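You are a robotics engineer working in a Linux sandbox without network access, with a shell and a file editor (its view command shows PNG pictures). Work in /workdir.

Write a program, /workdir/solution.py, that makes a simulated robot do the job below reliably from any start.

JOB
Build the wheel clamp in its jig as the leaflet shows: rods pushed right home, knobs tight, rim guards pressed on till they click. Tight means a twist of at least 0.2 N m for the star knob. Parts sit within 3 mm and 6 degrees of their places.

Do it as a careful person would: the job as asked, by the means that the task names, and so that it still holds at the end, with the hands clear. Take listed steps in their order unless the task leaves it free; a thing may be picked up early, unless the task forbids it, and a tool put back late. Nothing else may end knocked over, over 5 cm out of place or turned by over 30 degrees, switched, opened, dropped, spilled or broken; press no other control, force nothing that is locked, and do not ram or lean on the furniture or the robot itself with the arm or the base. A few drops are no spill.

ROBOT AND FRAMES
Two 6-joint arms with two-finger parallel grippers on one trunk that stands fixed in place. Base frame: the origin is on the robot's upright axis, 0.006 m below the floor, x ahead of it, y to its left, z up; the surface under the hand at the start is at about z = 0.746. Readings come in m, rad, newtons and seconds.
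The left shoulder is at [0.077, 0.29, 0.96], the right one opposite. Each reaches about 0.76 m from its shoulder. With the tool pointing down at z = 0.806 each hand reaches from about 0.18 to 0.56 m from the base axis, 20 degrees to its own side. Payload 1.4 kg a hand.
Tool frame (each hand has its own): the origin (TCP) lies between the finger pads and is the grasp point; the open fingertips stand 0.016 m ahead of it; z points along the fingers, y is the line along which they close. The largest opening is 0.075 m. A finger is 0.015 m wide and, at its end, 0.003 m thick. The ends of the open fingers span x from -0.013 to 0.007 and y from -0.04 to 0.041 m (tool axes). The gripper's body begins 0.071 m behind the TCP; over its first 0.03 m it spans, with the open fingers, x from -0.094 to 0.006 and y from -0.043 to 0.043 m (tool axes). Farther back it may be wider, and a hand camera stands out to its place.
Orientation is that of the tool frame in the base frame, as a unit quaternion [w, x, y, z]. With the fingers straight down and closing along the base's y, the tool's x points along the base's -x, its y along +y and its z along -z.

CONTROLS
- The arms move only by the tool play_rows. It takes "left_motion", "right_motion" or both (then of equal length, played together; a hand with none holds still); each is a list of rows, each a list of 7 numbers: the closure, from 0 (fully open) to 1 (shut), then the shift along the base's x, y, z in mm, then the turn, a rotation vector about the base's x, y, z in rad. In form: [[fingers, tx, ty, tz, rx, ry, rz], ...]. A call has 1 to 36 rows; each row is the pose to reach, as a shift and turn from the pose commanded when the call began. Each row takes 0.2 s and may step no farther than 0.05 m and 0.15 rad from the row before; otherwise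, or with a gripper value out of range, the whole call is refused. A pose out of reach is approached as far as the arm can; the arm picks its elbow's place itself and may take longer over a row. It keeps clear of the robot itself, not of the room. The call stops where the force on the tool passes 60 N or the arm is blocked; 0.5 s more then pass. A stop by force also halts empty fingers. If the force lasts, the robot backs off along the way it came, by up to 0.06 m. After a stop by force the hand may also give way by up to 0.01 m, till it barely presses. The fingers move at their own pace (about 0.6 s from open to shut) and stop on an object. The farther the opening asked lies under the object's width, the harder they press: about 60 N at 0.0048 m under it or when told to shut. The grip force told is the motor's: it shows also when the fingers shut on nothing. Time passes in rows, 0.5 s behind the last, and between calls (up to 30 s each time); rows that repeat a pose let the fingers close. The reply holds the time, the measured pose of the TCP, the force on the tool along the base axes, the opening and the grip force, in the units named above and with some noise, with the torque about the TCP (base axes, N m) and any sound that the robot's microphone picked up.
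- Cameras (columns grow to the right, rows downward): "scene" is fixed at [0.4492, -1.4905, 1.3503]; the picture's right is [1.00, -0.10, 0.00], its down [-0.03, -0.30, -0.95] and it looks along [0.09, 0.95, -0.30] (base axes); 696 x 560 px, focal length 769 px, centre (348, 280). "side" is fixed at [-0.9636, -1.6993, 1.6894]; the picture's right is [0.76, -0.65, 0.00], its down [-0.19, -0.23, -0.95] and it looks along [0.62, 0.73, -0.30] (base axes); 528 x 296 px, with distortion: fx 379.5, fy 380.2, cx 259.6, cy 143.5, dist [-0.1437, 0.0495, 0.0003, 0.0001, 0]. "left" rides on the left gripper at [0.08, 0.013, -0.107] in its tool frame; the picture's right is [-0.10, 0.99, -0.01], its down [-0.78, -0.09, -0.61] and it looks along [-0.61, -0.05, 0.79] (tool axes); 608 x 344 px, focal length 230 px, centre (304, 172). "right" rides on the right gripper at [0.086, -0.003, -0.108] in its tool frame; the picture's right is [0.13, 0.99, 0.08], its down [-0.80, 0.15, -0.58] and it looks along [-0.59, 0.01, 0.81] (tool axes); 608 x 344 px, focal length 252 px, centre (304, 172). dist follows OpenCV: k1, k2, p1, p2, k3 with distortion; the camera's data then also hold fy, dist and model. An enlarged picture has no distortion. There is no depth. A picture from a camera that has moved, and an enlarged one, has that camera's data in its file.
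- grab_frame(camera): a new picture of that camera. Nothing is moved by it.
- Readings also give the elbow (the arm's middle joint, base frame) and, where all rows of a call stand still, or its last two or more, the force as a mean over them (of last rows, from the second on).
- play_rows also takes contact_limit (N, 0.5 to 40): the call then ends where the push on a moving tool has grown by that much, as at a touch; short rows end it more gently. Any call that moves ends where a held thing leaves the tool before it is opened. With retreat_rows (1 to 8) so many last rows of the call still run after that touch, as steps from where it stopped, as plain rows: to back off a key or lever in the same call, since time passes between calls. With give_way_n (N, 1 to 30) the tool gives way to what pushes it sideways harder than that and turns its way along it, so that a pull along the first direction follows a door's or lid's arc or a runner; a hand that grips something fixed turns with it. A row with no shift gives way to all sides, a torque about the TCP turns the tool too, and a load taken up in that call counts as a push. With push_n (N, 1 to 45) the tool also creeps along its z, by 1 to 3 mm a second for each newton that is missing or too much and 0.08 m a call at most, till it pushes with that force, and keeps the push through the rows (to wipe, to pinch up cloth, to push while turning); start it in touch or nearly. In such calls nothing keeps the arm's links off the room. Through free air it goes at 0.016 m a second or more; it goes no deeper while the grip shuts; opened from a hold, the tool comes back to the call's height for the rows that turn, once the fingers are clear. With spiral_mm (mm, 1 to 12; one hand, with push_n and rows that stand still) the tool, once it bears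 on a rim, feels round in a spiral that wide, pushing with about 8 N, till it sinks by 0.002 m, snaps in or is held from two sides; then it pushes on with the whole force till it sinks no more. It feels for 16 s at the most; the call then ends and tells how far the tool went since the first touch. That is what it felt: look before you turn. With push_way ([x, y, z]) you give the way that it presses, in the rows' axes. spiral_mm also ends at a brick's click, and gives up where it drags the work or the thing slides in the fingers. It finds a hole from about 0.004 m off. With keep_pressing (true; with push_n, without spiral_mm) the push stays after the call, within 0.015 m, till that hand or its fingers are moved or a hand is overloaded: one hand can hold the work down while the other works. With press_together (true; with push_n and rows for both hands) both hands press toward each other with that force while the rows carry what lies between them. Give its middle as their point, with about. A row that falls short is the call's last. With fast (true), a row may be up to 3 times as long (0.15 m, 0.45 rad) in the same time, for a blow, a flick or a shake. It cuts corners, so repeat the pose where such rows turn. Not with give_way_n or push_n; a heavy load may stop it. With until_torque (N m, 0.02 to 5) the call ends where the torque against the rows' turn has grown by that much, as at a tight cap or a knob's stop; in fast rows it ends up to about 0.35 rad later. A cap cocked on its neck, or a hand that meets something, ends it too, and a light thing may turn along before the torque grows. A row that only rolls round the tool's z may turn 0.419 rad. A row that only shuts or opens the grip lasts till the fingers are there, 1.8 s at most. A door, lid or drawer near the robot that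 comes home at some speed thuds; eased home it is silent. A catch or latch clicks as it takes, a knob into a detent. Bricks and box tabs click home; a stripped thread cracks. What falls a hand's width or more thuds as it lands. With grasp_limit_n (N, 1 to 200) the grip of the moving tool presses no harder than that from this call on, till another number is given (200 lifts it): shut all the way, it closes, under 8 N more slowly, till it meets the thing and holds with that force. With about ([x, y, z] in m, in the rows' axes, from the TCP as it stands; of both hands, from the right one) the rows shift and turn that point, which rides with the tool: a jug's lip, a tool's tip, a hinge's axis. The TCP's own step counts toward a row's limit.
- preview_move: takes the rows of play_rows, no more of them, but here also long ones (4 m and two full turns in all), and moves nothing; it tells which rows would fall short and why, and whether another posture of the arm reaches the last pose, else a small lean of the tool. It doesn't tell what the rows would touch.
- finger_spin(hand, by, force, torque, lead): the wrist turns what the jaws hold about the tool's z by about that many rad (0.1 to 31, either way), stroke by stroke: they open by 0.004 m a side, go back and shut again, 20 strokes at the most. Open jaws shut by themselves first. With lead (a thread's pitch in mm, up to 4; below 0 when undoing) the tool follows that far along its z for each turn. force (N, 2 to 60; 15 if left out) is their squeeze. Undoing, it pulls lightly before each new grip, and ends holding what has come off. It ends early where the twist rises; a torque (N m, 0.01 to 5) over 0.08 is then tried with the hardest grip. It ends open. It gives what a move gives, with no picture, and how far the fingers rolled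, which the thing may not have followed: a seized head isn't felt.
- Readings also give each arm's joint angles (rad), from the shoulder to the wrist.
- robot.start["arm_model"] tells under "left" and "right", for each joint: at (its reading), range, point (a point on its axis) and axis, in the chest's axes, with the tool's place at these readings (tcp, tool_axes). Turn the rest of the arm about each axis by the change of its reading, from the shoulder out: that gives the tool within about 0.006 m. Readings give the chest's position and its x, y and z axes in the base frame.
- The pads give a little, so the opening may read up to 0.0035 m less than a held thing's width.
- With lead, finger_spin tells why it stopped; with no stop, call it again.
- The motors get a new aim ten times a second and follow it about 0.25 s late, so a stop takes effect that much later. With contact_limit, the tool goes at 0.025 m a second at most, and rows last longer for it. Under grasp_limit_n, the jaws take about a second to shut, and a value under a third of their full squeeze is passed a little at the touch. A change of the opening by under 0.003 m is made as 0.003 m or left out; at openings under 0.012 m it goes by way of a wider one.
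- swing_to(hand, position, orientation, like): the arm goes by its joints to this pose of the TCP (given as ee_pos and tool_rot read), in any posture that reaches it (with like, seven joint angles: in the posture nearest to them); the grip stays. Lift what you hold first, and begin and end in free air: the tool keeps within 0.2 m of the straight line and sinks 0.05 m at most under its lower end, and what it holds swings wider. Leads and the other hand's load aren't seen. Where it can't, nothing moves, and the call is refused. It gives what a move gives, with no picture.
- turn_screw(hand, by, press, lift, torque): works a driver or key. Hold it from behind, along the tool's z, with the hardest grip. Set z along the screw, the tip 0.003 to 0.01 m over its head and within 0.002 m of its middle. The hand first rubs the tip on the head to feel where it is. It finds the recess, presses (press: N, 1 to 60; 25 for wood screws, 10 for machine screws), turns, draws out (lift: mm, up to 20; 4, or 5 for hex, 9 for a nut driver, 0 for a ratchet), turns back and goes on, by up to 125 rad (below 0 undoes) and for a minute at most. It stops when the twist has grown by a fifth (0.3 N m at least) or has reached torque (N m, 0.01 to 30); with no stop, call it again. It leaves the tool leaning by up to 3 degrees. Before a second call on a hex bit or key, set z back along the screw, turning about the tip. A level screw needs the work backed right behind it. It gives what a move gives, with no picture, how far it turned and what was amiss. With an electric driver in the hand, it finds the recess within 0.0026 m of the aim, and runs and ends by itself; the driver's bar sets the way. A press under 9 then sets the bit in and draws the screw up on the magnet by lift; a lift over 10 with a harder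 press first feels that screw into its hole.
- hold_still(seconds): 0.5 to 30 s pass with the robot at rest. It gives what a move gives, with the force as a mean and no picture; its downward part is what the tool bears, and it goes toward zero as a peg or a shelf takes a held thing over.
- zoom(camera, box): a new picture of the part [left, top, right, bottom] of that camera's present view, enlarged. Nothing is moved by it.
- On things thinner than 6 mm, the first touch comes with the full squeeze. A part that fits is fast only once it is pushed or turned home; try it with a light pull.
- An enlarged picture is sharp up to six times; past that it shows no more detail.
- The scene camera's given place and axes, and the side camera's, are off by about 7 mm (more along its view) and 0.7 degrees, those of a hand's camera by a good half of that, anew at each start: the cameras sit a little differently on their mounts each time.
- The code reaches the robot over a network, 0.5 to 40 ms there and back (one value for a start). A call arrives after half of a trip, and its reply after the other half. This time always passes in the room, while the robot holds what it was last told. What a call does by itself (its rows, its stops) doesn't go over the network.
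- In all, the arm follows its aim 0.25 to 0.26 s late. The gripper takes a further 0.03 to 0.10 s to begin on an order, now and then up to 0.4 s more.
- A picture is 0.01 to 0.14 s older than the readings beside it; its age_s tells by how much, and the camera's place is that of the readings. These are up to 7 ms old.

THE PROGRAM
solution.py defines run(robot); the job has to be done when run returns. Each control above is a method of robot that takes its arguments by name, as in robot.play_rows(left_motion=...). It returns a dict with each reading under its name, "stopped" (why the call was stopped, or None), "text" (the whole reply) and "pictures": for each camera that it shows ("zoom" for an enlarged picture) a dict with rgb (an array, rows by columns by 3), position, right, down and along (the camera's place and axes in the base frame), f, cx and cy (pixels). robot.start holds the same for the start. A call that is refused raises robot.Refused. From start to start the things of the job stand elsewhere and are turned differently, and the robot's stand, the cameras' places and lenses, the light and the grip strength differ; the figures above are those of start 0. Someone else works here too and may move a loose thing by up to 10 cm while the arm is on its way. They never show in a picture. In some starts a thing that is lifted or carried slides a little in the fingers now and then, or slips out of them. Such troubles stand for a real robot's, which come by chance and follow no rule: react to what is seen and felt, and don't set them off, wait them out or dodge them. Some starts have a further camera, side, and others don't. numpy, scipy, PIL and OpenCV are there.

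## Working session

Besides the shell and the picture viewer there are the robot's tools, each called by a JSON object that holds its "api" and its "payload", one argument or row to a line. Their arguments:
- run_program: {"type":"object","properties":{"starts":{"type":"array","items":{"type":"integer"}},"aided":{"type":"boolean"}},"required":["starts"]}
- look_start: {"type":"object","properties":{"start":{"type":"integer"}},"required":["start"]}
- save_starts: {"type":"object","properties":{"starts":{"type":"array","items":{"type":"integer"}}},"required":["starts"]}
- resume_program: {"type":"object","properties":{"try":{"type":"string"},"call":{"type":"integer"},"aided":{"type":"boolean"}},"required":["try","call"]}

Start 0 reads:
clock: 0.0
left_ee_pos: [0.3085, 0.1269, 0.9753]
left_tool_rot: [0.0, 0.003, 1.0, -0.003]
left_force: [0.2, 0.0, 0.3]
left_ft_torque: [-0.01, 0.02, 0.0]
left_finger_gap: 0.075
left_finger_force: 0.0
left_joint angles: [0.532, 0.257, 0.0, 1.555, 1.328, 1.566, 0.527]
left_elbow: [0.135, 0.2559, 1.215]
right_ee_pos: [0.3538, -0.2424, 0.975]
right_tool_rot: [0.001, -0.002, 1.0, 0.003]
right_force: [0.4, 0.4, 0.1]
right_ft_torque: [0.0, 0.01, -0.02]
right_finger_gap: 0.075
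right_finger_force: 0.1
right_joint angles: [0.168, 0.267, 0.0, 1.539, 1.33, 1.566, 0.164]
right_elbow: [0.148, -0.2852, 1.2151]
chest position: [0.0, 0.0002, 0.96]
chest axes: [[1.0, -0.0004, 0.0], [0.0004, 1.0, 0.0], [0.0, 0.0, 1.0]]
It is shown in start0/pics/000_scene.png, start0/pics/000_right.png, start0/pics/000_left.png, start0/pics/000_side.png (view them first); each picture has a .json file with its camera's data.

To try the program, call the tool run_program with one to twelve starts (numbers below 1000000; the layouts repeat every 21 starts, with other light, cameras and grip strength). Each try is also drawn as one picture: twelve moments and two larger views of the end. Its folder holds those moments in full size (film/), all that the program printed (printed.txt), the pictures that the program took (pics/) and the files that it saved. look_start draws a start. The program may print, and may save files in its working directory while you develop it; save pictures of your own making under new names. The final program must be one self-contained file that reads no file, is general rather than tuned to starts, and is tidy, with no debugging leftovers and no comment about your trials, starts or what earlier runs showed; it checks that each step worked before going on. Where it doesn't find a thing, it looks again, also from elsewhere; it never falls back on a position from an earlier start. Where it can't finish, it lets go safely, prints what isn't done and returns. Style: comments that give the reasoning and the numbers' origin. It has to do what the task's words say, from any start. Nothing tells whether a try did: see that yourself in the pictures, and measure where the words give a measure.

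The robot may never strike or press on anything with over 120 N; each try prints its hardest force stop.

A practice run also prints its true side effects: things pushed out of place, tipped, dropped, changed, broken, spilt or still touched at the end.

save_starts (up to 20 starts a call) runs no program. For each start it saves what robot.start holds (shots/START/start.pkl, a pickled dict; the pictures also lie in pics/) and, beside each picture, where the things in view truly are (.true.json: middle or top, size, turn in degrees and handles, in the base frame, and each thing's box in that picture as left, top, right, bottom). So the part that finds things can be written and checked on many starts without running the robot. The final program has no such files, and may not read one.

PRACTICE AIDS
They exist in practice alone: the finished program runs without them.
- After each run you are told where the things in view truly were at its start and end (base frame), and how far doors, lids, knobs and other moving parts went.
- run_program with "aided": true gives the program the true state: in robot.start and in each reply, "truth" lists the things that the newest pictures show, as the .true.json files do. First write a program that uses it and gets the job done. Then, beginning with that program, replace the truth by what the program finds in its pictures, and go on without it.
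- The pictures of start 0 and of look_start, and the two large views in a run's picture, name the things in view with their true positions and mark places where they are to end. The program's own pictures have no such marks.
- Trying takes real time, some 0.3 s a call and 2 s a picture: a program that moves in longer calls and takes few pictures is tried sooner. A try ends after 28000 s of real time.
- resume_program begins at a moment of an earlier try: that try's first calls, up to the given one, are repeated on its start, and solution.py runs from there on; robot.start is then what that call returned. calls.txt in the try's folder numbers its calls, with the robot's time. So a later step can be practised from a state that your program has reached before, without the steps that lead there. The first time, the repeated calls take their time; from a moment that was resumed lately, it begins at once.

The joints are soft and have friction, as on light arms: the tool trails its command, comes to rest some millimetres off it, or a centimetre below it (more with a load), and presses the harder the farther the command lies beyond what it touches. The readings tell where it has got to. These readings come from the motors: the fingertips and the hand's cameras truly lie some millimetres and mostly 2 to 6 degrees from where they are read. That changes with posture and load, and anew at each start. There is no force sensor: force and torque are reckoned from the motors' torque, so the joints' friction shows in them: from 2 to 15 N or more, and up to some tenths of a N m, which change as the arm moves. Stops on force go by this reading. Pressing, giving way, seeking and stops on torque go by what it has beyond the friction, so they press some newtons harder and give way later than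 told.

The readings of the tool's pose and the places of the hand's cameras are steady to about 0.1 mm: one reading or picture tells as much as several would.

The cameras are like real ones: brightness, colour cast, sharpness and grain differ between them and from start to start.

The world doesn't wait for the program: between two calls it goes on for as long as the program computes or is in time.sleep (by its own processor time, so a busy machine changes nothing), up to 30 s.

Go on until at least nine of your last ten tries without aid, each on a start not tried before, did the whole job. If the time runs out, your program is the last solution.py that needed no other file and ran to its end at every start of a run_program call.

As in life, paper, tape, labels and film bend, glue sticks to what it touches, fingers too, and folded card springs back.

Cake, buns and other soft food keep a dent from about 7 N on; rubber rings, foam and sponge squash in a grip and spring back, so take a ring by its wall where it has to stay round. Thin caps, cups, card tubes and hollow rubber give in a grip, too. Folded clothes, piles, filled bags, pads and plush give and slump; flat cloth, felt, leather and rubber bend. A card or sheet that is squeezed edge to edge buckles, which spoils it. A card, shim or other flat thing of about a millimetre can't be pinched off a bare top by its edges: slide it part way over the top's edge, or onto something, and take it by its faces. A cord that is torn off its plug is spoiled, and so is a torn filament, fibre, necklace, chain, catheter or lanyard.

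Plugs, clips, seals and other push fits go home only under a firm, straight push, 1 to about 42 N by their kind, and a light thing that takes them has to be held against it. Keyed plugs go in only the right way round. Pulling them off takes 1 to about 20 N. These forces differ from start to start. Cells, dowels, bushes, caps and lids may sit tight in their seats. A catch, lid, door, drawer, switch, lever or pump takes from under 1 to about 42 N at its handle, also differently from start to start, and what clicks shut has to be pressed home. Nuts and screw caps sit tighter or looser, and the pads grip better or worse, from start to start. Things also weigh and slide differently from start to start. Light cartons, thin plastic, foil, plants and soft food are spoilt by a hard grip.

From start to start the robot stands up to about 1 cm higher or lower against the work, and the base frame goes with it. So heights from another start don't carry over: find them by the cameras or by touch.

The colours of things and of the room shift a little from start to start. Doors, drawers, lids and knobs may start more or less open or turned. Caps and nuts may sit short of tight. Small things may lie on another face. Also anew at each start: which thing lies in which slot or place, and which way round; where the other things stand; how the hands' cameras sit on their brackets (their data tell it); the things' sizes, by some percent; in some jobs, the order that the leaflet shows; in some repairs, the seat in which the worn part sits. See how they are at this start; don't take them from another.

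```bash
cd /workdir; ls -laR . | head -50; for f in start0/pics/*.json; do echo $f; cat $f; echo; done; nproc; free -g; python3 -V; pip list 2>/dev/null
```

```text
.:
total 16
drwxr-xr-x  4 agent agent 4096 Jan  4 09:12 .
drwxr-xr-x 22 root  root  4096 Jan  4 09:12 ..
drwxr-xr-x  2 agent agent 4096 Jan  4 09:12 pics
drwxr-xr-x  3 agent agent 4096 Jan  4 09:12 start0

./pics:
total 8
drwxr-xr-x 2 agent agent 4096 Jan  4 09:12 .
drwxr-xr-x 4 agent agent 4096 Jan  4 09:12 ..

./start0:
total 12
drwxr-xr-x 3 agent agent 4096 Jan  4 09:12 .
drwxr-xr-x 4 agent agent 4096 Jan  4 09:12 ..
drwxr-xr-x 2 agent agent 4096 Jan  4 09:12 pics

./start0/pics:
total 1428
drwxr-xr-x 2 agent agent   4096 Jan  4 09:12 .
drwxr-xr-x 3 agent agent   4096 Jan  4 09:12 ..
-rw-r--r-- 1 agent agent    196 Jan  1  1970 000_left.json
-rw-r--r-- 1 agent agent 305011 Jan  1  1970 000_left.png
-rw-r--r-- 1 agent agent    197 Jan  1  1970 000_right.json
-rw-r--r-- 1 agent agent 284216 Jan  1  1970 000_right.png
-rw-r--r-- 1 agent agent    199 Jan  1  1970 000_scene.json
-rw-r--r-- 1 agent agent 600808 Jan  1  1970 000_scene.png
-rw-r--r-- 1 agent agent    276 Jan  1  1970 000_side.json
-rw-r--r-- 1 agent agent 238225 Jan  1  1970 000_side.png
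start0/pics/000_left.json
{"position": [0.2274, 0.1427, 1.0837], "right": [0.109, 0.994, 0.0101], "down": [0.7833, -0.0922, 0.6149], "along": [0.612, -0.0592, -0.7885], "f": 230.5, "cx": 304.0, "cy": 172.0, "age_s": 0.027}
start0/pics/000_right.json
{"position": [0.2668, -0.2456, 1.084], "right": [-0.132, 0.9887, -0.0712], "down": [0.7952, 0.1486, 0.5878], "along": [0.5917, 0.021, -0.8059], "f": 252.5, "cx": 304.0, "cy": 172.0, "age_s": 0.022}
start0/pics/000_scene.json
{"position": [0.4492, -1.4905, 1.3503], "right": [0.9954, -0.0956, 0.0], "down": [-0.0287, -0.2991, -0.9538], "along": [0.0912, 0.9494, -0.3005], "f": 769.3, "cx": 348.0, "cy": 280.0, "age_s": 0.107}
start0/pics/000_side.json
{"position": [-0.9636, -1.6993, 1.6894], "right": [0.7625, -0.647, 0.0], "down": [-0.1919, -0.2262, -0.955], "along": [0.6178, 0.7282, -0.2967], "f": 379.5, "cx": 259.6, "cy": 143.5, "fy": 380.2, "dist": [-0.1437, 0.0495, 0.0003, 0.0001, 0], "model": "radial", "age_s": 0.073}
2
               total        used        free      shared  buff/cache   available
Mem:               3           0           3           0           0           3
Swap:              0           0           0
Python 3.13.15
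```

View /workdir/start0/pics/000_scene.png

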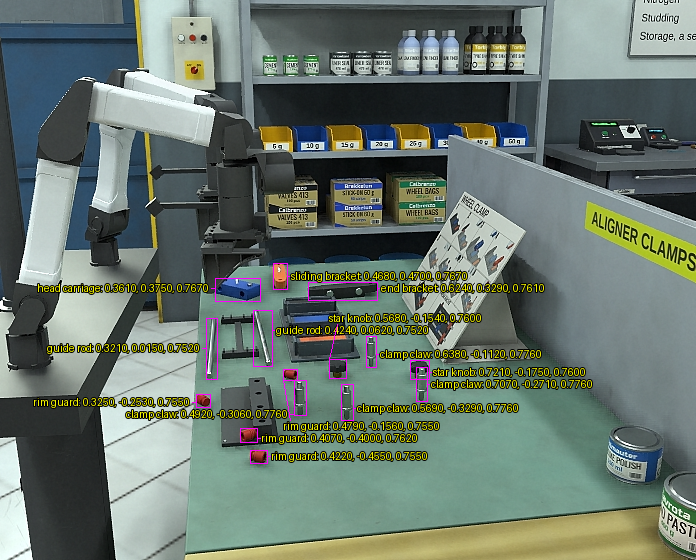

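View /workdir/start0/pics/000_right.png

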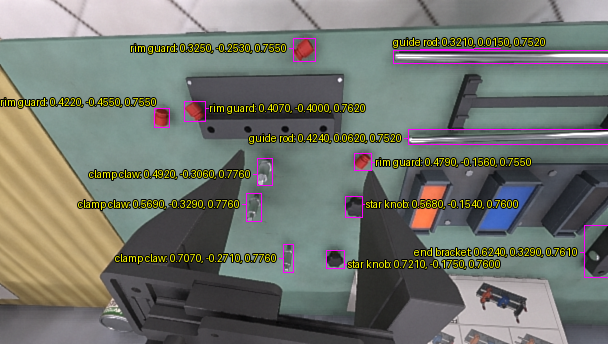

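View /workdir/start0/pics/000_left.png

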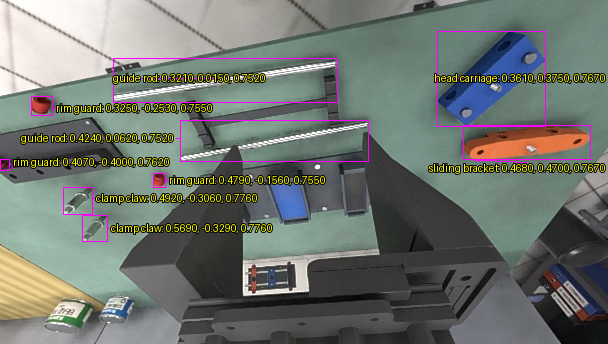

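View /workdir/start0/pics/000_side.png

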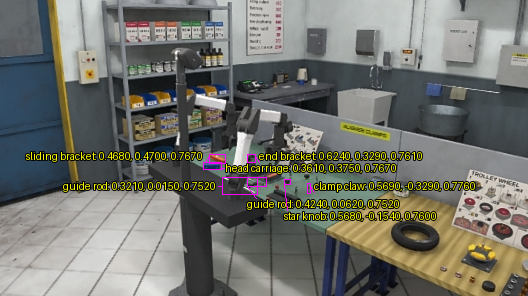

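{"api": "save_starts", "payload": {
  "starts": [0,1,2,3,4,5,6,7,8,9,10,11,12,13,14,15,16,17,18,19]
}}

```text
shots/0: start.pkl, pics/000_scene.true.json, pics/000_right.true.json, pics/000_left.true.json, pics/000_side.true.json
shots/1: start.pkl, pics/000_scene.true.json, pics/000_right.true.json, pics/000_left.true.json, pics/000_side.true.json
shots/2: start.pkl, pics/000_scene.true.json, pics/000_right.true.json, pics/000_left.true.json, pics/000_side.true.json
shots/3: start.pkl, pics/000_scene.true.json, pics/000_right.true.json, pics/000_left.true.json, pics/000_side.true.json
shots/4: start.pkl, pics/000_scene.true.json, pics/000_right.true.json, pics/000_left.true.json, pics/000_side.true.json
shots/5: start.pkl, pics/000_scene.true.json, pics/000_right.true.json, pics/000_left.true.json, pics/000_side.true.json
shots/6: start.pkl, pics/000_scene.true.json, pics/000_right.true.json, pics/000_left.true.json, pics/000_side.true.json
shots/7: start.pkl, pics/000_scene.true.json, pics/000_right.true.json, pics/000_left.true.json, pics/000_side.true.json
shots/8: start.pkl, pics/000_scene.true.json, pics/000_right.true.json, pics/000_left.true.json, pics/000_side.true.json
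shots/9: start.pkl, pics/000_scene.true.json, pics/000_right.true.json, pics/000_left.true.json, pics/000_side.true.json
shots/10: start.pkl, pics/000_scene.true.json, pics/000_right.true.json, pics/000_left.true.json, pics/000_side.true.json
shots/11: start.pkl, pics/000_scene.true.json, pics/000_right.true.json, pics/000_left.true.json, pics/000_side.true.json
shots/12: start.pkl, pics/000_scene.true.json, pics/000_right.true.json, pics/000_left.true.json, pics/000_side.true.json
shots/13: start.pkl, pics/000_scene.true.json, pics/000_right.true.json, pics/000_left.true.json, pics/000_side.true.json
shots/14: start.pkl, pics/000_scene.true.json, pics/000_right.true.json, pics/000_left.true.json, pics/000_side.true.json
shots/15: start.pkl, pics/000_scene.true.json, pics/000_right.true.json, pics/000_left.true.json, pics/000_side.true.json
shots/16: start.pkl, pics/000_scene.true.json, pics/000_right.true.json, pics/000_left.true.json, pics/000_side.true.json
shots/17: start.pkl, pics/000_scene.true.json, pics/000_right.true.json, pics/000_left.true.json, pics/000_side.true.json
shots/18: start.pkl, pics/000_scene.true.json, pics/000_right.true.json, pics/000_left.true.json, pics/000_side.true.json
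shots/19: start.pkl, pics/000_scene.true.json, pics/000_right.true.json, pics/000_left.true.json, pics/000_side.true.json
```

```bash
cd /workdir; ls -R shots | head -40; python3 -c "
import numpy, scipy, cv2, PIL; print(numpy.__version__, scipy.__version__, cv2.__version__, PIL.__version__)"; python3 -c "import matplotlib" ; python3 -c "import torch"; which gcc g++ cc; cat shots/0/pics/*scene.true.json
```

```text
shots:
0
1
10
11
12
13
14
15
16
17
18
19
2
3
4
5
6
7
8
9

shots/0:
pics
start.pkl

shots/0/pics:
000_left.json
000_left.png
000_left.true.json
000_right.json
000_right.png
000_right.true.json
000_scene.json
000_scene.png
000_scene.true.json
000_side.json
000_side.png
000_side.true.json

2.3.5 1.16.1 4.12.0 12.3.0
{"time_s": 0.0, "things": [{"name": "end bracket", "centre": [0.624, 0.329, 0.761], "size": [0.036, 0.176, 0.03], "yaw": 100.0, "tilt": 0, "foot_top_z": [0.746, 0.775], "box": [308, 282, 377, 300]}, {"name": "head carriage", "centre": [0.361, 0.375, 0.767], "size": [0.05, 0.108, 0.043], "yaw": -129.0, "tilt": 0, "foot_top_z": [0.746, 0.788], "box": [215, 278, 260, 301]}, {"name": "sliding bracket", "centre": [0.468, 0.47, 0.767], "size": [0.033, 0.176, 0.043], "yaw": 1.0, "tilt": 0, "foot_top_z": [0.746, 0.788], "box": [273, 263, 287, 289]}, {"name": "guide rod", "centre": [0.321, 0.015, 0.752], "size": [0.013, 0.013, 0.316], "yaw": -178.0, "tilt": 90, "foot_top_z": [0.746, 0.758], "box": [206, 318, 217, 379]}, {"name": "guide rod", "centre": [0.424, 0.062, 0.752], "size": [0.013, 0.013, 0.316], "yaw": -175.0, "tilt": 90, "foot_top_z": [0.746, 0.758], "box": [253, 310, 272, 366]}, {"name": "clamp claw", "centre": [0.492, -0.306, 0.776], "size": [0.02, 0.02, 0.061], "yaw": -147.0, "tilt": 0, "foot_top_z": [0.746, 0.807], "box": [294, 380, 306, 415]},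 {"name": "clamp claw", "centre": [0.569, -0.329, 0.776], "size": [0.02, 0.02, 0.061], "yaw": 156.0, "tilt": 0, "foot_top_z": [0.746, 0.807], "box": [341, 384, 353, 420]}, {"name": "clamp claw", "centre": [0.707, -0.271, 0.776], "size": [0.02, 0.02, 0.061], "yaw": 81.0, "tilt": 0, "foot_top_z": [0.746, 0.807], "box": [416, 367, 427, 401]}, {"name": "clamp claw", "centre": [0.638, -0.112, 0.776], "size": [0.02, 0.02, 0.061], "yaw": 62.0, "tilt": 0, "foot_top_z": [0.746, 0.807], "box": [366, 336, 376, 367]}, {"name": "star knob", "centre": [0.568, -0.154, 0.76], "size": [0.035, 0.031, 0.029], "yaw": -154.0, "tilt": 0, "foot_top_z": [0.746, 0.774], "box": [329, 359, 346, 378]}, {"name": "star knob", "centre": [0.721, -0.175, 0.76], "size": [0.035, 0.031, 0.029], "yaw": -150.0, "tilt": 0, "foot_top_z": [0.746, 0.774], "box": [410, 360, 429, 379]}, {"name": "rim guard", "centre": [0.479, -0.156, 0.755], "size": [0.018, 0.018, 0.021], "yaw": 150.0, "tilt": 90, "foot_top_z": [0.746, 0.763], "box": [283, 369, 297, 380]}, {"name": "rim guard", "centre": [0.325, -0.253, 0.755], "size": [0.018, 0.018, 0.021], "yaw": -50.0, "tilt": 90, "foot_top_z": [0.746, 0.763], "box": [196, 394, 210, 407]}, {"name": "rim guard", "centre": [0.422, -0.455, 0.755], "size": [0.018, 0.018, 0.021], "yaw": 158.0, "tilt": 90, "foot_top_z": [0.746, 0.763], "box": [250, 450, 267, 463]}, {"name": "rim guard", "centre": [0.407, -0.4, 0.762], "size": [0.018, 0.018, 0.021], "yaw": 31.0, "tilt": 90, "foot_top_z": [0.753, 0.771], "box": [240, 428, 257, 442]}]}Traceback (most recent call last):
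  File "<string>", line 1, in <module>
    import matplotlib
ModuleNotFoundError: No module named 'matplotlib'
Traceback (most recent call last):
  File "<string>", line 1, in <module>
    import torch
ModuleNotFoundError: No module named 'torch'
which: no gcc in (/usr/local/sbin:/usr/local/bin:/usr/sbin:/usr/bin:/sbin:/bin)
which: no g++ in (/usr/local/sbin:/usr/local/bin:/usr/sbin:/usr/bin:/sbin:/bin)
which: no cc in (/usr/local/sbin:/usr/local/bin:/usr/sbin:/usr/bin:/sbin:/bin)
```

```bash
cd /workdir; python3 -c "
import pickle,pprint
s=pickle.load(open('shots/0/start.pkl','rb'))
for k,v in s.items():
    if k=='pictures':
        for c,p in v.items(): print(c,{a:(b if a!='rgb' else b.shape) for a,b in p.items()})
    else: print(k,repr(v))
"
cat > solution.py <<'E'
import numpy as np
def run(robot):
    r=robot.zoom(camera='scene',box=[390,185,540,350])
    r=robot.zoom(camera='scene',box=[400,190,530,275])
    r=robot.zoom(camera='scene',box=[395,260,510,350])
    r=robot.zoom(camera='scene',box=[200,255,390,385])
    r=robot.zoom(camera='scene',box=[270,275,385,370])
    r=robot.zoom(camera='scene',box=[190,360,320,470])
    r=robot.zoom(camera='scene',box=[320,330,440,425])
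    r=robot.zoom(camera='right',box=[390,140,608,270])
    r=robot.zoom(camera='right',box=[140,30,380,165])
    r=robot.zoom(camera='right',box=[230,150,380,280])
    r=robot.zoom(camera='left',box=[420,20,608,170])
    print(r)
E
```

```text
stopped None
text 'clock: 0.0\nleft_ee_pos: [0.3085, 0.1269, 0.9753]\nleft_tool_rot: [0.0, 0.003, 1.0, -0.003]\nleft_force: [0.2, 0.0, 0.3]\nleft_ft_torque: [-0.01, 0.02, 0.0]\nleft_finger_gap: 0.075\nleft_finger_force: 0.0\nleft_joint angles: [0.532, 0.257, 0.0, 1.555, 1.328, 1.566, 0.527]\nleft_elbow: [0.135, 0.2559, 1.215]\nright_ee_pos: [0.3538, -0.2424, 0.975]\nright_tool_rot: [0.001, -0.002, 1.0, 0.003]\nright_force: [0.4, 0.4, 0.1]\nright_ft_torque: [0.0, 0.01, -0.02]\nright_finger_gap: 0.075\nright_finger_force: 0.1\nright_joint angles: [0.168, 0.267, 0.0, 1.539, 1.33, 1.566, 0.164]\nright_elbow: [0.148, -0.2852, 1.2151]\nchest position: [0.0, 0.0002, 0.96]\nchest axes: [[1.0, -0.0004, 0.0], [0.0004, 1.0, 0.0], [0.0, 0.0, 1.0]]'
clock 0.0
left_ee_pos [0.3085, 0.1269, 0.9753]
left_tool_rot [0.0, 0.003, 1.0, -0.003]
left_force [0.2, 0.0, 0.3]
left_ft_torque [-0.01, 0.02, 0.0]
left_finger_gap 0.075
left_finger_force 0.0
left_joint angles [0.532, 0.257, 0.0, 1.555, 1.328, 1.566, 0.527]
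left_elbow [0.135, 0.2559, 1.215]
right_ee_pos [0.3538, -0.2424, 0.975]
right_tool_rot [0.001, -0.002, 1.0, 0.003]
right_force [0.4, 0.4, 0.1]
right_ft_torque [0.0, 0.01, -0.02]
right_finger_gap 0.075
right_finger_force 0.1
right_joint angles [0.168, 0.267, 0.0, 1.539, 1.33, 1.566, 0.164]
right_elbow [0.148, -0.2852, 1.2151]
chest position [0.0, 0.0002, 0.96]
chest axes [[1.0, -0.0004, 0.0], [0.0004, 1.0, 0.0], [0.0, 0.0, 1.0]]
scene {'position': array([ 0.4492, -1.4905,  1.3503]), 'right': array([ 0.9954, -0.0956,  0.    ]), 'down': array([-0.0287, -0.2991, -0.9538]), 'along': array([ 0.0912,  0.9494, -0.3005]), 'f': 769.3, 'cx': 348.0, 'cy': 280.0, 'age_s': 0.107, 'rgb': (560, 696, 3)}
right {'position': array([ 0.2668, -0.2456,  1.084 ]), 'right': array([-0.132 ,  0.9887, -0.0712]), 'down': array([0.7952, 0.1486, 0.5878]), 'along': array([ 0.5917,  0.021 , -0.8059]), 'f': 252.5, 'cx': 304.0, 'cy': 172.0, 'age_s': 0.022, 'rgb': (344, 608, 3)}
left {'position': array([0.2274, 0.1427, 1.0837]), 'right': array([0.109 , 0.994 , 0.0101]), 'down': array([ 0.7833, -0.0922,  0.6149]), 'along': array([ 0.612 , -0.0592, -0.7885]), 'f': 230.5, 'cx': 304.0, 'cy': 172.0, 'age_s': 0.027, 'rgb': (344, 608, 3)}
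side {'position': array([-0.9636, -1.6993,  1.6894]), 'right': array([ 0.7625, -0.647 ,  0.    ]), 'down': array([-0.1919, -0.2262, -0.955 ]), 'along': array([ 0.6178,  0.7282, -0.2967]), 'f': 379.5, 'cx': 259.6, 'cy': 143.5, 'fy': 380.2, 'dist': array([-1.437e-01,  4.950e-02,  3.000e-04,  1.000e-04,  0.000e+00]), 'model': 'radial', 'age_s': 0.073, 'rgb': (296, 528, 3)}
arm_model {'left': {'at': [0.53233, 0.25587, 0.0, 1.55456, 1.32785, 1.56573, 0.52639], 'range': [[-2.58309, 3.01942], [-1.53589, 2.05949], [0.0, 0.0], [0.03491, 3.05433], [-1.53589, 1.53589], [0.03491, 3.10669], [-2.05949, 2.05949]], 'point': [[0.06, 0.3, -0.0409], [0.0772, 0.2898, 0.0], [0.0772, 0.2898, 0.0], [0.1348, 0.2559, 0.2554], [0.3521, 0.1279, 0.2555], [0.3864, 0.1077, 0.1817], [0.3524, 0.1276, 0.1462]], 'axis': [[0.0, 0.0, -1.0], [0.5076, 0.8616, 0.0], [0.0, 0.0, 0.0], [0.5076, 0.8616, 0.0], [0.5076, 0.8616, 0.0], [0.8616, -0.5076, 0.0032], [-0.0002, 0.006, 1.0]], 'slides': [False, False, False, False, False, False, False], 'tcp': [0.3084, 0.127, 0.0152], 'tool_axes': [[-1.0, 0.0061, -0.0003], [0.0061, 1.0, -0.006], [0.0002, -0.006, -1.0]]}, 'right': {'at': [0.16703, 0.26773, 0.0, 1.54008, 1.33012, 1.56521, 0.16354], 'range': [[-2.58309, 3.01942], [-1.53589, 2.05949], [0.0, 0.0], [0.03491, 3.05433], [-1.53589, 1.53589], [0.03491, 3.10669], [-2.05949, 2.05949]], 'point': [[0.06, -0.3, -0.0409], [0.0797, -0.2966, 0.0], [0.0797, -0.2966, 0.0], [0.1486, -0.285, 0.2546], [0.3973, -0.2431, 0.2553], [0.4365, -0.2365, 0.1815], [0.3977, -0.2428, 0.146]], 'axis': [[0.0, 0.0, 1.0], [-0.1663, 0.9861, 0.0], [0.0, 0.0, 0.0], [-0.1663, 0.9861, 0.0], [-0.1663, 0.9861, 0.0], [-0.9861, -0.1663, -0.0035], [0.0026, 0.0062, -1.0]], 'slides': [False, False, False, False, False, False, False], 'tcp': [0.354, -0.2422,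 0.0149], 'tool_axes': [[-1.0, -0.0036, -0.0026], [-0.0037, 1.0, 0.0062], [0.0026, 0.0062, -1.0]]}}
```

{"api": "run_program", "payload": {
  "starts": [0],
  "aided": true
}}

```text
start 0: the program ran to its end; ended at 0 s after 11 calls; force stops 0; side effects: none; picture: runs/002_start0/film.png
truly, at the start (base frame, m): end bracket middle [0.624, 0.329, 0.761], turned 100.0 degrees; head carriage middle [0.361, 0.375, 0.767], turned -129.0 degrees; sliding bracket middle [0.468, 0.47, 0.767], turned 1.0 degrees; guide rod middle [0.321, 0.015, 0.752], turned -178.0 degrees; guide rod middle [0.424, 0.062, 0.752], turned -175.0 degrees; clamp claw middle [0.492, -0.306, 0.776], turned -147.0 degrees; clamp claw middle [0.569, -0.329, 0.776], turned 156.0 degrees; clamp claw middle [0.707, -0.271, 0.776], turned 81.0 degrees; clamp claw middle [0.638, -0.112, 0.776], turned 62.0 degrees; star knob middle [0.568, -0.154, 0.76], turned -154.0 degrees; star knob middle [0.721, -0.175, 0.76], turned -150.0 degrees; rim guard middle [0.479, -0.156, 0.755], turned 150.0 degrees; rim guard middle [0.325, -0.253, 0.755], turned -50.0 degrees; rim guard middle [0.422, -0.455, 0.755], turned 158.0 degrees; rim guard middle [0.407, -0.4, 0.762], turned 31.0 degrees
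truly, at the end (base frame, m): end bracket middle [0.624, 0.329, 0.761], turned 100.0 degrees; head carriage middle [0.361, 0.375, 0.767], turned -129.0 degrees; sliding bracket middle [0.468, 0.47, 0.767], turned 1.0 degrees; guide rod middle [0.321, 0.015, 0.752], turned -178.0 degrees; guide rod middle [0.424, 0.062, 0.752], turned -175.0 degrees; clamp claw middle [0.492, -0.306, 0.776], turned -147.0 degrees; clamp claw middle [0.569, -0.329, 0.776], turned 156.0 degrees; clamp claw middle [0.707, -0.271, 0.776], turned 81.0 degrees; clamp claw middle [0.638, -0.112, 0.776], turned 62.0 degrees; star knob middle [0.568, -0.154, 0.76], turned -154.0 degrees; star knob middle [0.721, -0.175, 0.76], turned -150.0 degrees; rim guard middle [0.479, -0.156, 0.755], turned 150.0 degrees; rim guard middle [0.325, -0.253, 0.755], turned -50.0 degrees; rim guard middle [0.422, -0.455, 0.755], turned 158.0 degrees; rim guard middle [0.407, -0.4, 0.762], turned 31.0 degrees
], 'yaw': 156.0, 'tilt': 0, 'foot_top_z': [0.746, 0.807]}, {'name': 'clamp claw', 'centre': [0.707, -0.271, 0.776], 'size': [0.02, 0.02, 0.061], 'yaw': 81.0, 'tilt': 0, 'foot_top_z': [0.746, 0.807]}, {'name': 'clamp claw', 'centre': [0.638, -0.112, 0.776], 'size': [0.02, 0.02, 0.061], 'yaw': 62.0, 'tilt': 0, 'foot_top_z': [0.746, 0.807]}, {'name': 'star knob', 'centre': [0.568, -0.154, 0.76], 'size': [0.035, 0.031, 0.029], 'yaw': -154.0, 'tilt': 0, 'foot_top_z': [0.746, 0.774]}, {'name': 'star knob', 'centre': [0.721, -0.175, 0.76], 'size': [0.035, 0.031, 0.029], 'yaw': -150.0, 'tilt': 0, 'foot_top_z': [0.746, 0.774]}, {'name': 'rim guard', 'centre': [0.479, -0.156, 0.755], 'size': [0.018, 0.018, 0.021], 'yaw': 150.0, 'tilt': 90, 'foot_top_z': [0.746, 0.763]}, {'name': 'rim guard', 'centre': [0.325, -0.253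, 0.755], 'size': [0.018, 0.018, 0.021], 'yaw': -50.0, 'tilt': 90, 'foot_top_z': [0.746, 0.763]}, {'name': 'rim guard', 'centre': [0.422, -0.455, 0.755], 'size': [0.018, 0.018, 0.021], 'yaw': 158.0, 'tilt': 90, 'foot_top_z': [0.746, 0.763]}, {'name': 'rim guard', 'centre': [0.407, -0.4, 0.762], 'size': [0.018, 0.018, 0.021], 'yaw': 31.0, 'tilt': 90, 'foot_top_z': [0.753, 0.771]}], 'pictures': {'zoom': {'position': array([0.2273, 0.1427, 1.0837]), 'right': array([0.109 , 0.994 , 0.0098]), 'down': array([ 0.7832, -0.092 ,  0.6149]), 'along': array([ 0.6121, -0.0594, -0.7885]), 'f': 528.6, 'cx': -89.2, 'cy': 348.6, 'age_s': 0.036, 'rgb': array([[[137, 149, 138],
        [114, 127, 117],
        [114, 126, 115],
        ...,
        [115, 154, 137],
        [117, 156, 140],
        [115, 157, 139]],

       [[115, 127, 116],
        [112, 125, 113],
        [113, 125, 114],
        ...,
        [117, 156, 138],
        [116, 156, 138],
        [117, 156, 139]],

       [[113, 125, 114],
        [111, 124, 113],
        [111, 123, 112],
        ...,
        [117, 155, 138],
        [117, 156, 138],
        [117, 157, 139]],

       ...,

       [[ 15,  20,  23],
        [ 45,  52,  56],
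        [ 48,  57,  60],
        ...,
        [165, 174, 166],
        [165, 173, 164],
        [165, 173, 164]],

       [[ 16,  21,  24],
        [ 41,  48,  51],
        [ 48,  57,  59],
        ...,
        [165, 174, 165],
        [165, 173, 165],
        [164, 172, 164]],

       [[ 15,  19,  21],
        [ 36,  43,  45],
        [ 48,  57,  59],
        ...,
        [164, 173, 164],
        [165, 172, 165],
        [162, 171, 162]]], shape=(344, 608, 3), dtype=uint8)}}}
```

```bash
cd /workdir; ls -R runs/002_start0; cat runs/002_start0/calls.txt; head -c 1500 runs/002_start0/printed.txt
```

```text
runs/002_start0:
calls.txt
film
film.png
pics
printed.txt
solution.py

runs/002_start0/film:
00_0s.png
01_0s.png
02_0s.png
03_0s.png
04_0s.png
05_0s.png
06_0s.png
07_0s.png
08_0s.png
09_0s.png
10_0s.png
11_0s.png

runs/002_start0/pics:
000_left.json
000_left.png
000_right.json
000_right.png
000_scene.json
000_scene.png
000_side.json
000_side.png
001_zoom.json
001_zoom.png
002_zoom.json
002_zoom.png
003_zoom.json
003_zoom.png
004_zoom.json
004_zoom.png
005_zoom.json
005_zoom.png
006_zoom.json
006_zoom.png
007_zoom.json
007_zoom.png
008_zoom.json
008_zoom.png
009_zoom.json
009_zoom.png
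010_zoom.json
010_zoom.png
011_zoom.json
011_zoom.png
1 0.1 s zoom
2 0.1 s zoom
3 0.1 s zoom
4 0.2 s zoom
5 0.2 s zoom
6 0.2 s zoom
7 0.3 s zoom
8 0.3 s zoom
9 0.3 s zoom
10 0.4 s zoom
11 0.4 s zoom
{'stopped': None, 'text': '2.29 times; it has an f, cx and cy of its own', '2.29 times; it has an f, cx and cy of its own': '', 'truth': [{'name': 'end bracket', 'centre': [0.624, 0.329, 0.761], 'size': [0.036, 0.176, 0.03], 'yaw': 100.0, 'tilt': 0, 'foot_top_z': [0.746, 0.775]}, {'name': 'head carriage', 'centre': [0.361, 0.375, 0.767], 'size': [0.05, 0.108, 0.043], 'yaw': -129.0, 'tilt': 0, 'foot_top_z': [0.746, 0.788]}, {'name': 'sliding bracket', 'centre': [0.468, 0.47, 0.767], 'size': [0.033, 0.176, 0.043], 'yaw': 1.0, 'tilt': 0, 'foot_top_z': [0.746, 0.788]}, {'name': 'guide rod', 'centre': [0.321, 0.015, 0.752], 'size': [0.013, 0.013, 0.316], 'yaw': -178.0, 'tilt': 90, 'foot_top_z': [0.746, 0.758]}, {'name': 'guide rod', 'centre': [0.424, 0.062, 0.752], 'size': [0.013, 0.013, 0.316], 'yaw': -175.0, 'tilt': 90, 'foot_top_z': [0.746, 0.758]}, {'name': 'clamp claw', 'centre': [0.492, -0.306, 0.776], 'size': [0.02, 0.02, 0.061], 'yaw': -147.0, 'tilt': 0, 'foot_top_z': [0.746, 0.807]}, {'name': 'clamp claw', 'centre': [0.569, -0.329, 0.776], 'size': [0.02, 0.02, 0.061], 'yaw': 156.0, 'tilt': 0, 'foot_top_z': [0.746, 0.807]}, {'name': 'clamp claw', 'centre': [0.707, -0.271, 0.776], 'size': [0.02, 0.02, 0.061], 'yaw': 81.0, 'tilt': 0, 'foot_top_z': [0.746, 0.807]}, {'name': 'clamp claw', 'centre': [0.638, -0.112, 0.776], 'size': [0.02, 0.02, 0.061], 'yaw': 62.0, 'tilt': 0, 'foot_top_z': [0.746, 0.807]}, {'name': 'star knob', 'centre': [0.568, -0.154, 0.76], 'size': [0.035, 0.
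```

View /workdir/runs/002_start0/film.png

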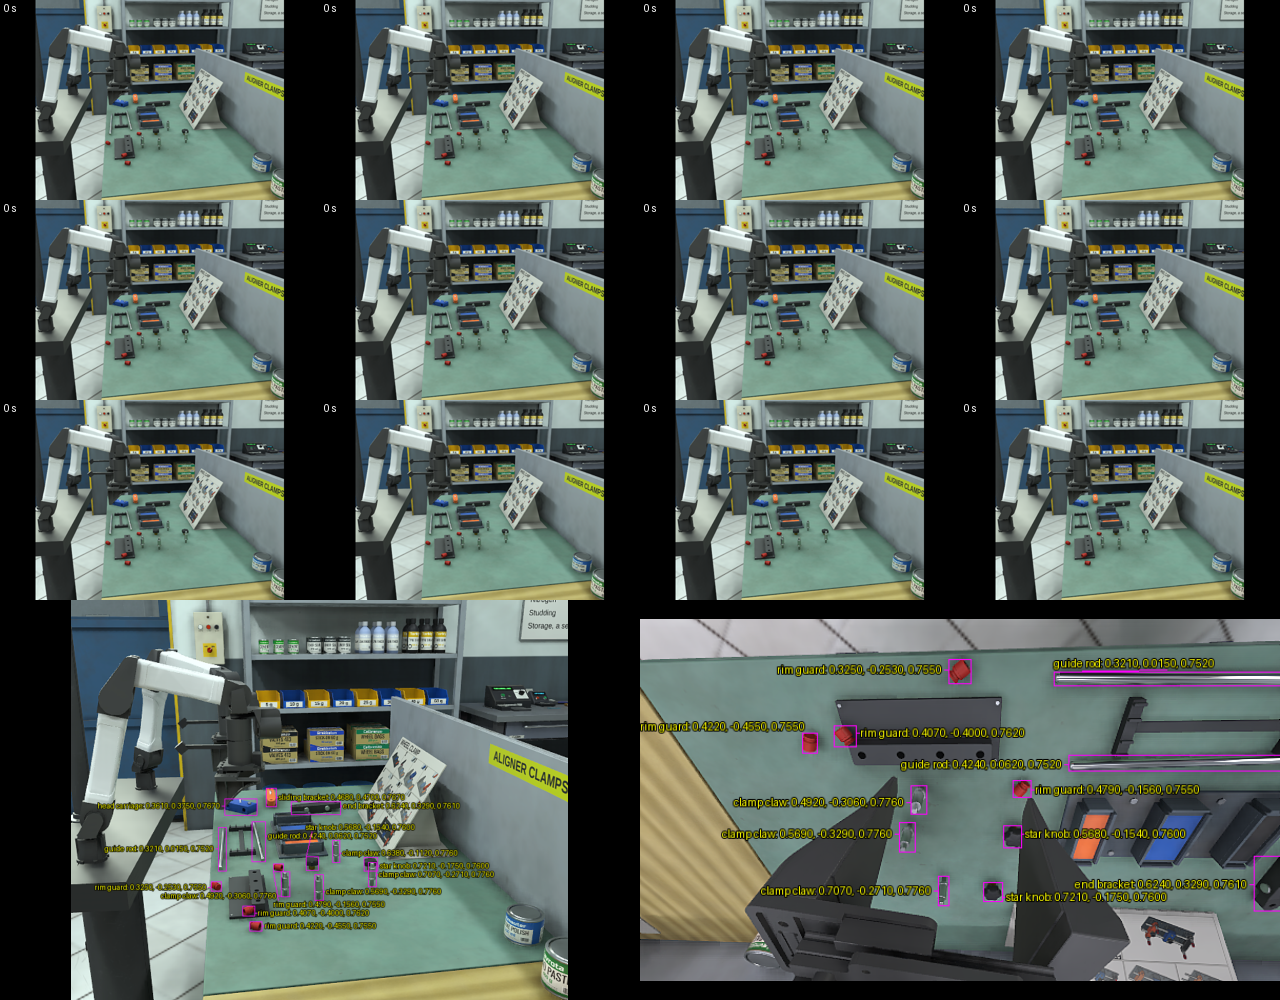

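View /workdir/runs/002_start0/pics/001_zoom.png

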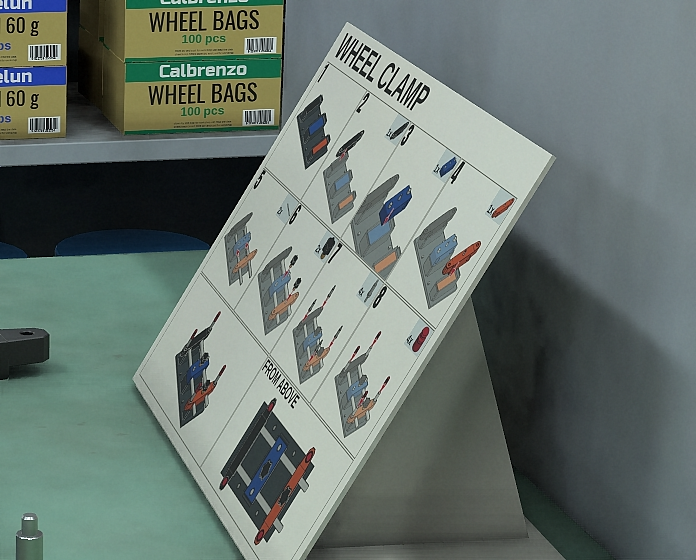

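View /workdir/runs/002_start0/pics/004_zoom.png

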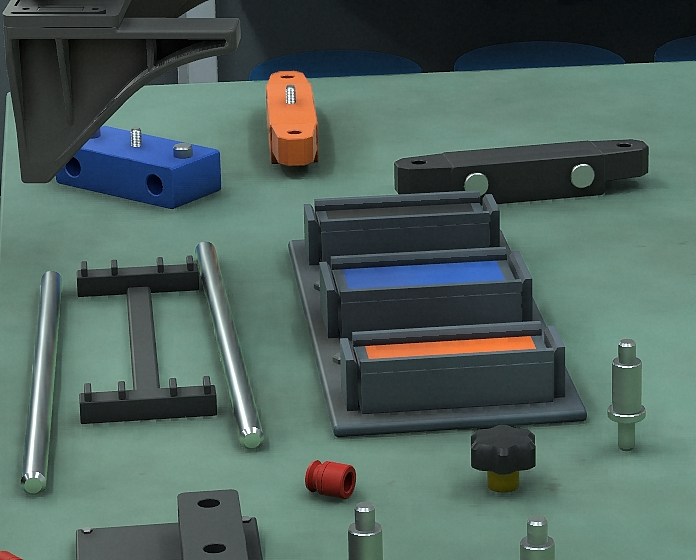

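View /workdir/runs/002_start0/pics/006_zoom.png

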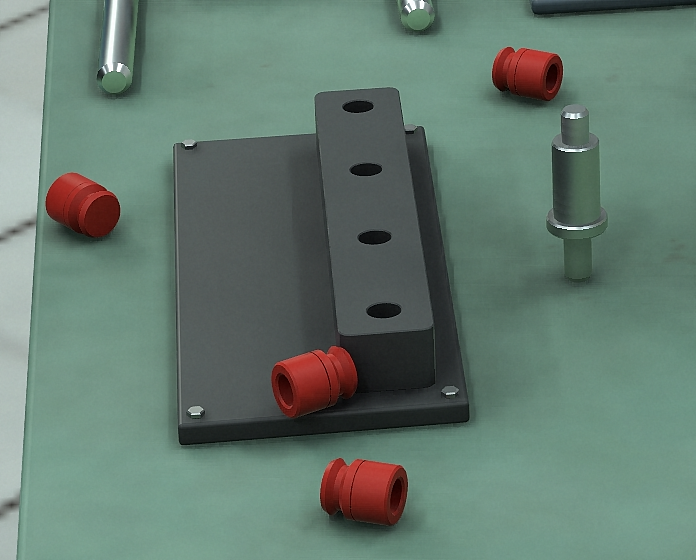

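View /workdir/runs/002_start0/pics/007_zoom.png

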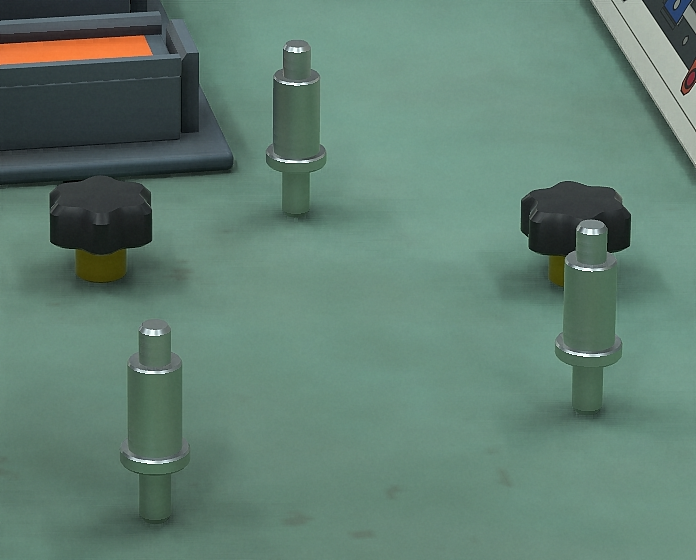

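```bash
cd /workdir; mkdir -p tools v; cat > tools/mont.py <<'E'
#!/usr/bin/env python3
import sys, cv2, numpy as np
# usage: mont.py out cols scale files...
out, cols, sc = sys.argv[1], int(sys.argv[2]), float(sys.argv[3])
fs=sys.argv[4:]
ims=[cv2.imread(f) for f in fs]
ims=[cv2.resize(i,None,fx=sc,fy=sc,interpolation=cv2.INTER_AREA if sc<1 else cv2.INTER_CUBIC) for i in ims]
h=max(i.shape[0] for i in ims); w=max(i.shape[1] for i in ims)
rows=(len(ims)+cols-1)//cols
M=np.zeros((rows*h,cols*w,3),np.uint8)
for k,i in enumerate(ims):
    y,x=(k//cols)*h,(k%cols)*w
    M[y:y+i.shape[0],x:x+i.shape[1]]=i
    p=fs[k].split('/')
    cv2.putText(M,(p[-3]+'/' if len(p)>2 else '')+p[-1][:-4],(x+3,y+12),0,0.4,(0,255,255),1)
cv2.imwrite(out,M)
E
chmod +x tools/mont.py; tools/mont.py v/a.png 2 1 runs/002_start0/pics/{008,009,010,011}_zoom.png
```

```text
(no output)
```

View /workdir/v/a.png

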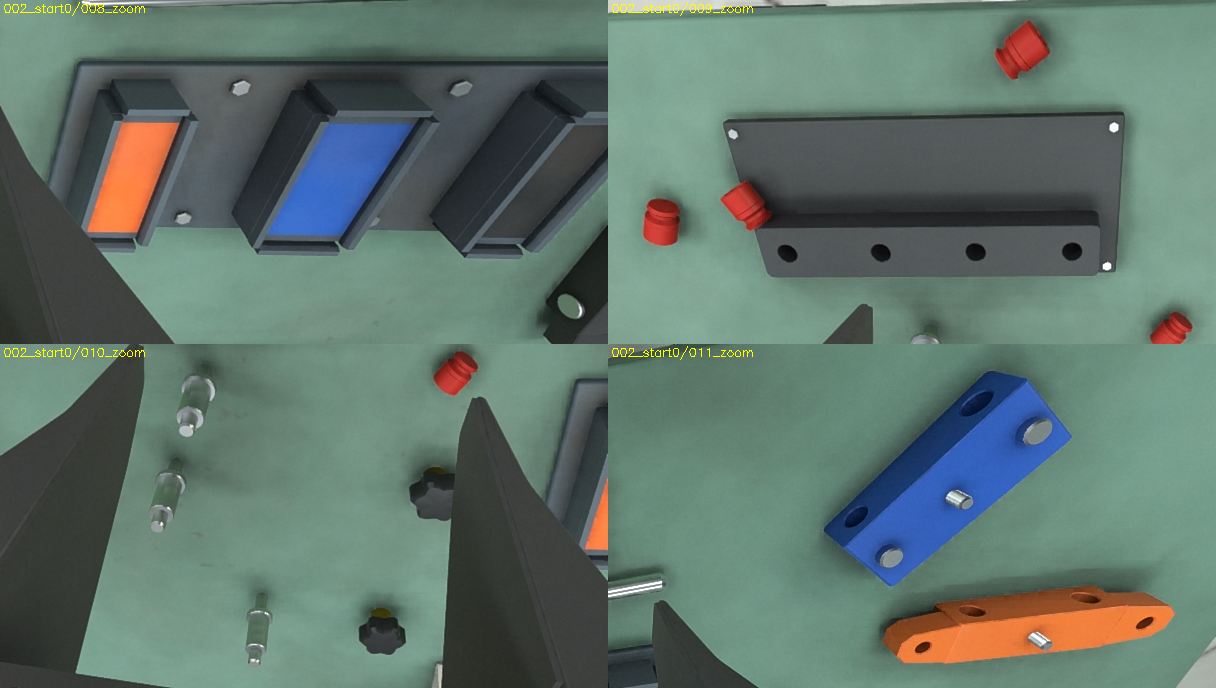

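```bash
cd /workdir; python3 - <<'E'
import cv2,numpy as np
ims=[]
for s in range(20):
    im=cv2.imread(f'shots/{s}/pics/000_scene.png')
    print(s,im.shape, open(f'shots/{s}/pics/000_scene.json').read())
E
tools/mont.py v/a.png 3 0.75 shots/{1,2,3,4,5,6}/pics/000_scene.png; tools/mont.py v/b.png 2 1 runs/002_start0/pics/00{2,3}_zoom.png
```

```text
0 (560, 696, 3) {"position": [0.4492, -1.4905, 1.3503], "right": [0.9954, -0.0956, 0.0], "down": [-0.0287, -0.2991, -0.9538], "along": [0.0912, 0.9494, -0.3005], "f": 769.3, "cx": 348.0, "cy": 280.0, "age_s": 0.107}
1 (560, 696, 3) {"position": [1.0858, -1.6572, 1.3811], "right": [0.9977, 0.068, 0.0], "down": [0.018, -0.2645, -0.9642], "along": [-0.0656, 0.962, -0.2651], "f": 599.4, "cx": 348.0, "cy": 280.0, "age_s": 0.083}
2 (560, 696, 3) {"position": [1.2367, -1.2081, 1.7044], "right": [0.9524, 0.3047, 0.0], "down": [0.1486, -0.4644, -0.873], "along": [-0.266, 0.8315, -0.4876], "f": 369.7, "cx": 348.0, "cy": 280.0, "age_s": 0.078}
3 (560, 696, 3) {"position": [0.3272, -1.1832, 1.2524], "right": [0.981, -0.1938, 0.0], "down": [-0.0654, -0.331, -0.9414], "along": [0.1824, 0.9235, -0.3374], "f": 676.7, "cx": 348.0, "cy": 280.0, "age_s": 0.083}
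4 (560, 696, 3) {"position": [-1.4613, -1.2135, 1.6696], "right": [0.5582, -0.8297, 0.0], "down": [-0.232, -0.1561, -0.9601], "along": [0.7966, 0.5359, -0.2796], "f": 769.3, "cx": 348.0, "cy": 280.0, "age_s": 0.055}
5 (560, 696, 3) {"position": [0.6615, -1.1026, 1.7103], "right": [0.9993, -0.0368, 0.0], "down": [-0.0197, -0.5333, -0.8457], "along": [0.0312, 0.8451, -0.5337], "f": 582.9, "cx": 348.0, "cy": 280.0, "age_s": 0.11}
6 (560, 696, 3) {"position": [0.6424, -1.2109, 1.2669], "right": [0.9989, -0.0474, 0.0], "down": [-0.0162, -0.3409, -0.94], "along": [0.0446, 0.9389, -0.3412], "f": 619.7, "cx": 348.0, "cy": 280.0, "age_s": 0.044}
7 (560, 696, 3) {"position": [-0.0375, -0.9819, 1.3944], "right": [0.9045, -0.4265, 0.0], "down": [-0.1956, -0.4147, -0.8887], "along": [0.379, 0.8038, -0.4585], "f": 573.7, "cx": 348.0, "cy": 280.0, "age_s": 0.097}
8 (560, 696, 3) {"position": [-0.4076, -0.8624, 1.8839], "right": [0.7429, -0.6694, 0.0], "down": [-0.3707, -0.4114, -0.8327], "along": [0.5574, 0.6186, -0.5538], "f": 563.7, "cx": 348.0, "cy": 280.0, "age_s": 0.101}
9 (560, 696, 3) {"position": [0.1381, -1.0819, 1.3915], "right": [0.9244, -0.3815, 0.0], "down": [-0.167, -0.4046, -0.8991], "along": [0.343, 0.8311, -0.4377], "f": 608.4, "cx": 348.0, "cy": 280.0, "age_s": 0.056}
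10 (560, 696, 3) {"position": [0.0169, -0.995, 1.3799], "right": [0.9366, -0.3505, 0.0], "down": [-0.1575, -0.4208, -0.8934], "along": [0.3131, 0.8367, -0.4493], "f": 588.2, "cx": 348.0, "cy": 280.0, "age_s": 0.096}
11 (560, 696, 3) {"position": [-0.1446, -1.8218, 1.4873], "right": [0.9254, -0.3789, 0.0], "down": [-0.1135, -0.2773, -0.9541], "along": [0.3615, 0.8829, -0.2996], "f": 769.3, "cx": 348.0, "cy": 280.0, "age_s": 0.102}
12 (560, 696, 3) {"position": [0.0258, 0.0024, 1.4835], "right": [0.0322, -0.9995, 0.0], "down": [-0.8583, -0.0277, -0.5124], "along": [0.5122, 0.0165, -0.8587], "f": 263.1, "cx": 348.0, "cy": 280.0, "age_s": 0.028}
13 (560, 696, 3) {"position": [-0.0932, -0.9567, 1.346], "right": [0.8608, -0.5089, 0.0], "down": [-0.2147, -0.3632, -0.9066], "along": [0.4613, 0.7805, -0.422], "f": 617.5, "cx": 348.0, "cy": 280.0, "age_s": 0.07}
14 (560, 696, 3) {"position": [0.3082, -1.1985, 1.3553], "right": [0.9918, -0.128, 0.0], "down": [-0.0529, -0.41, -0.9105], "along": [0.1166, 0.903, -0.4134], "f": 655.3, "cx": 348.0, "cy": 280.0, "age_s": 0.049}
15 (560, 696, 3) {"position": [1.1127, -1.6944, 1.5027], "right": [0.9934, 0.1151, 0.0], "down": [0.0392, -0.3382, -0.9403], "along": [-0.1082, 0.934, -0.3405], "f": 591.1, "cx": 348.0, "cy": 280.0, "age_s": 0.027}
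16 (560, 696, 3) {"position": [-0.0374, -1.4988, 1.2881], "right": [0.9402, -0.3407, 0.0], "down": [-0.099, -0.2732, -0.9569], "along": [0.326, 0.8996, -0.2905], "f": 769.3, "cx": 348.0, "cy": 280.0, "age_s": 0.083}
17 (560, 696, 3) {"position": [0.31, -1.2125, 1.2908], "right": [0.9663, -0.2573, 0.0], "down": [-0.0965, -0.3625, -0.927], "along": [0.2385, 0.8957, -0.3752], "f": 716.7, "cx": 348.0, "cy": 280.0, "age_s": 0.065}
18 (560, 696, 3) {"position": [0.5619, -0.8947, 1.8212], "right": [0.9995, -0.0325, 0.0], "down": [-0.0193, -0.5927, -0.8052], "along": [0.0262, 0.8048, -0.593], "f": 523.0, "cx": 348.0, "cy": 280.0, "age_s": 0.033}
19 (560, 696, 3) {"position": [0.4404, -1.2985, 1.5306], "right": [0.9737, -0.2278, 0.0], "down": [-0.1116, -0.477, -0.8718], "along": [0.1986, 0.8489, -0.4898], "f": 589.3, "cx": 348.0, "cy": 280.0, "age_s": 0.124}
```

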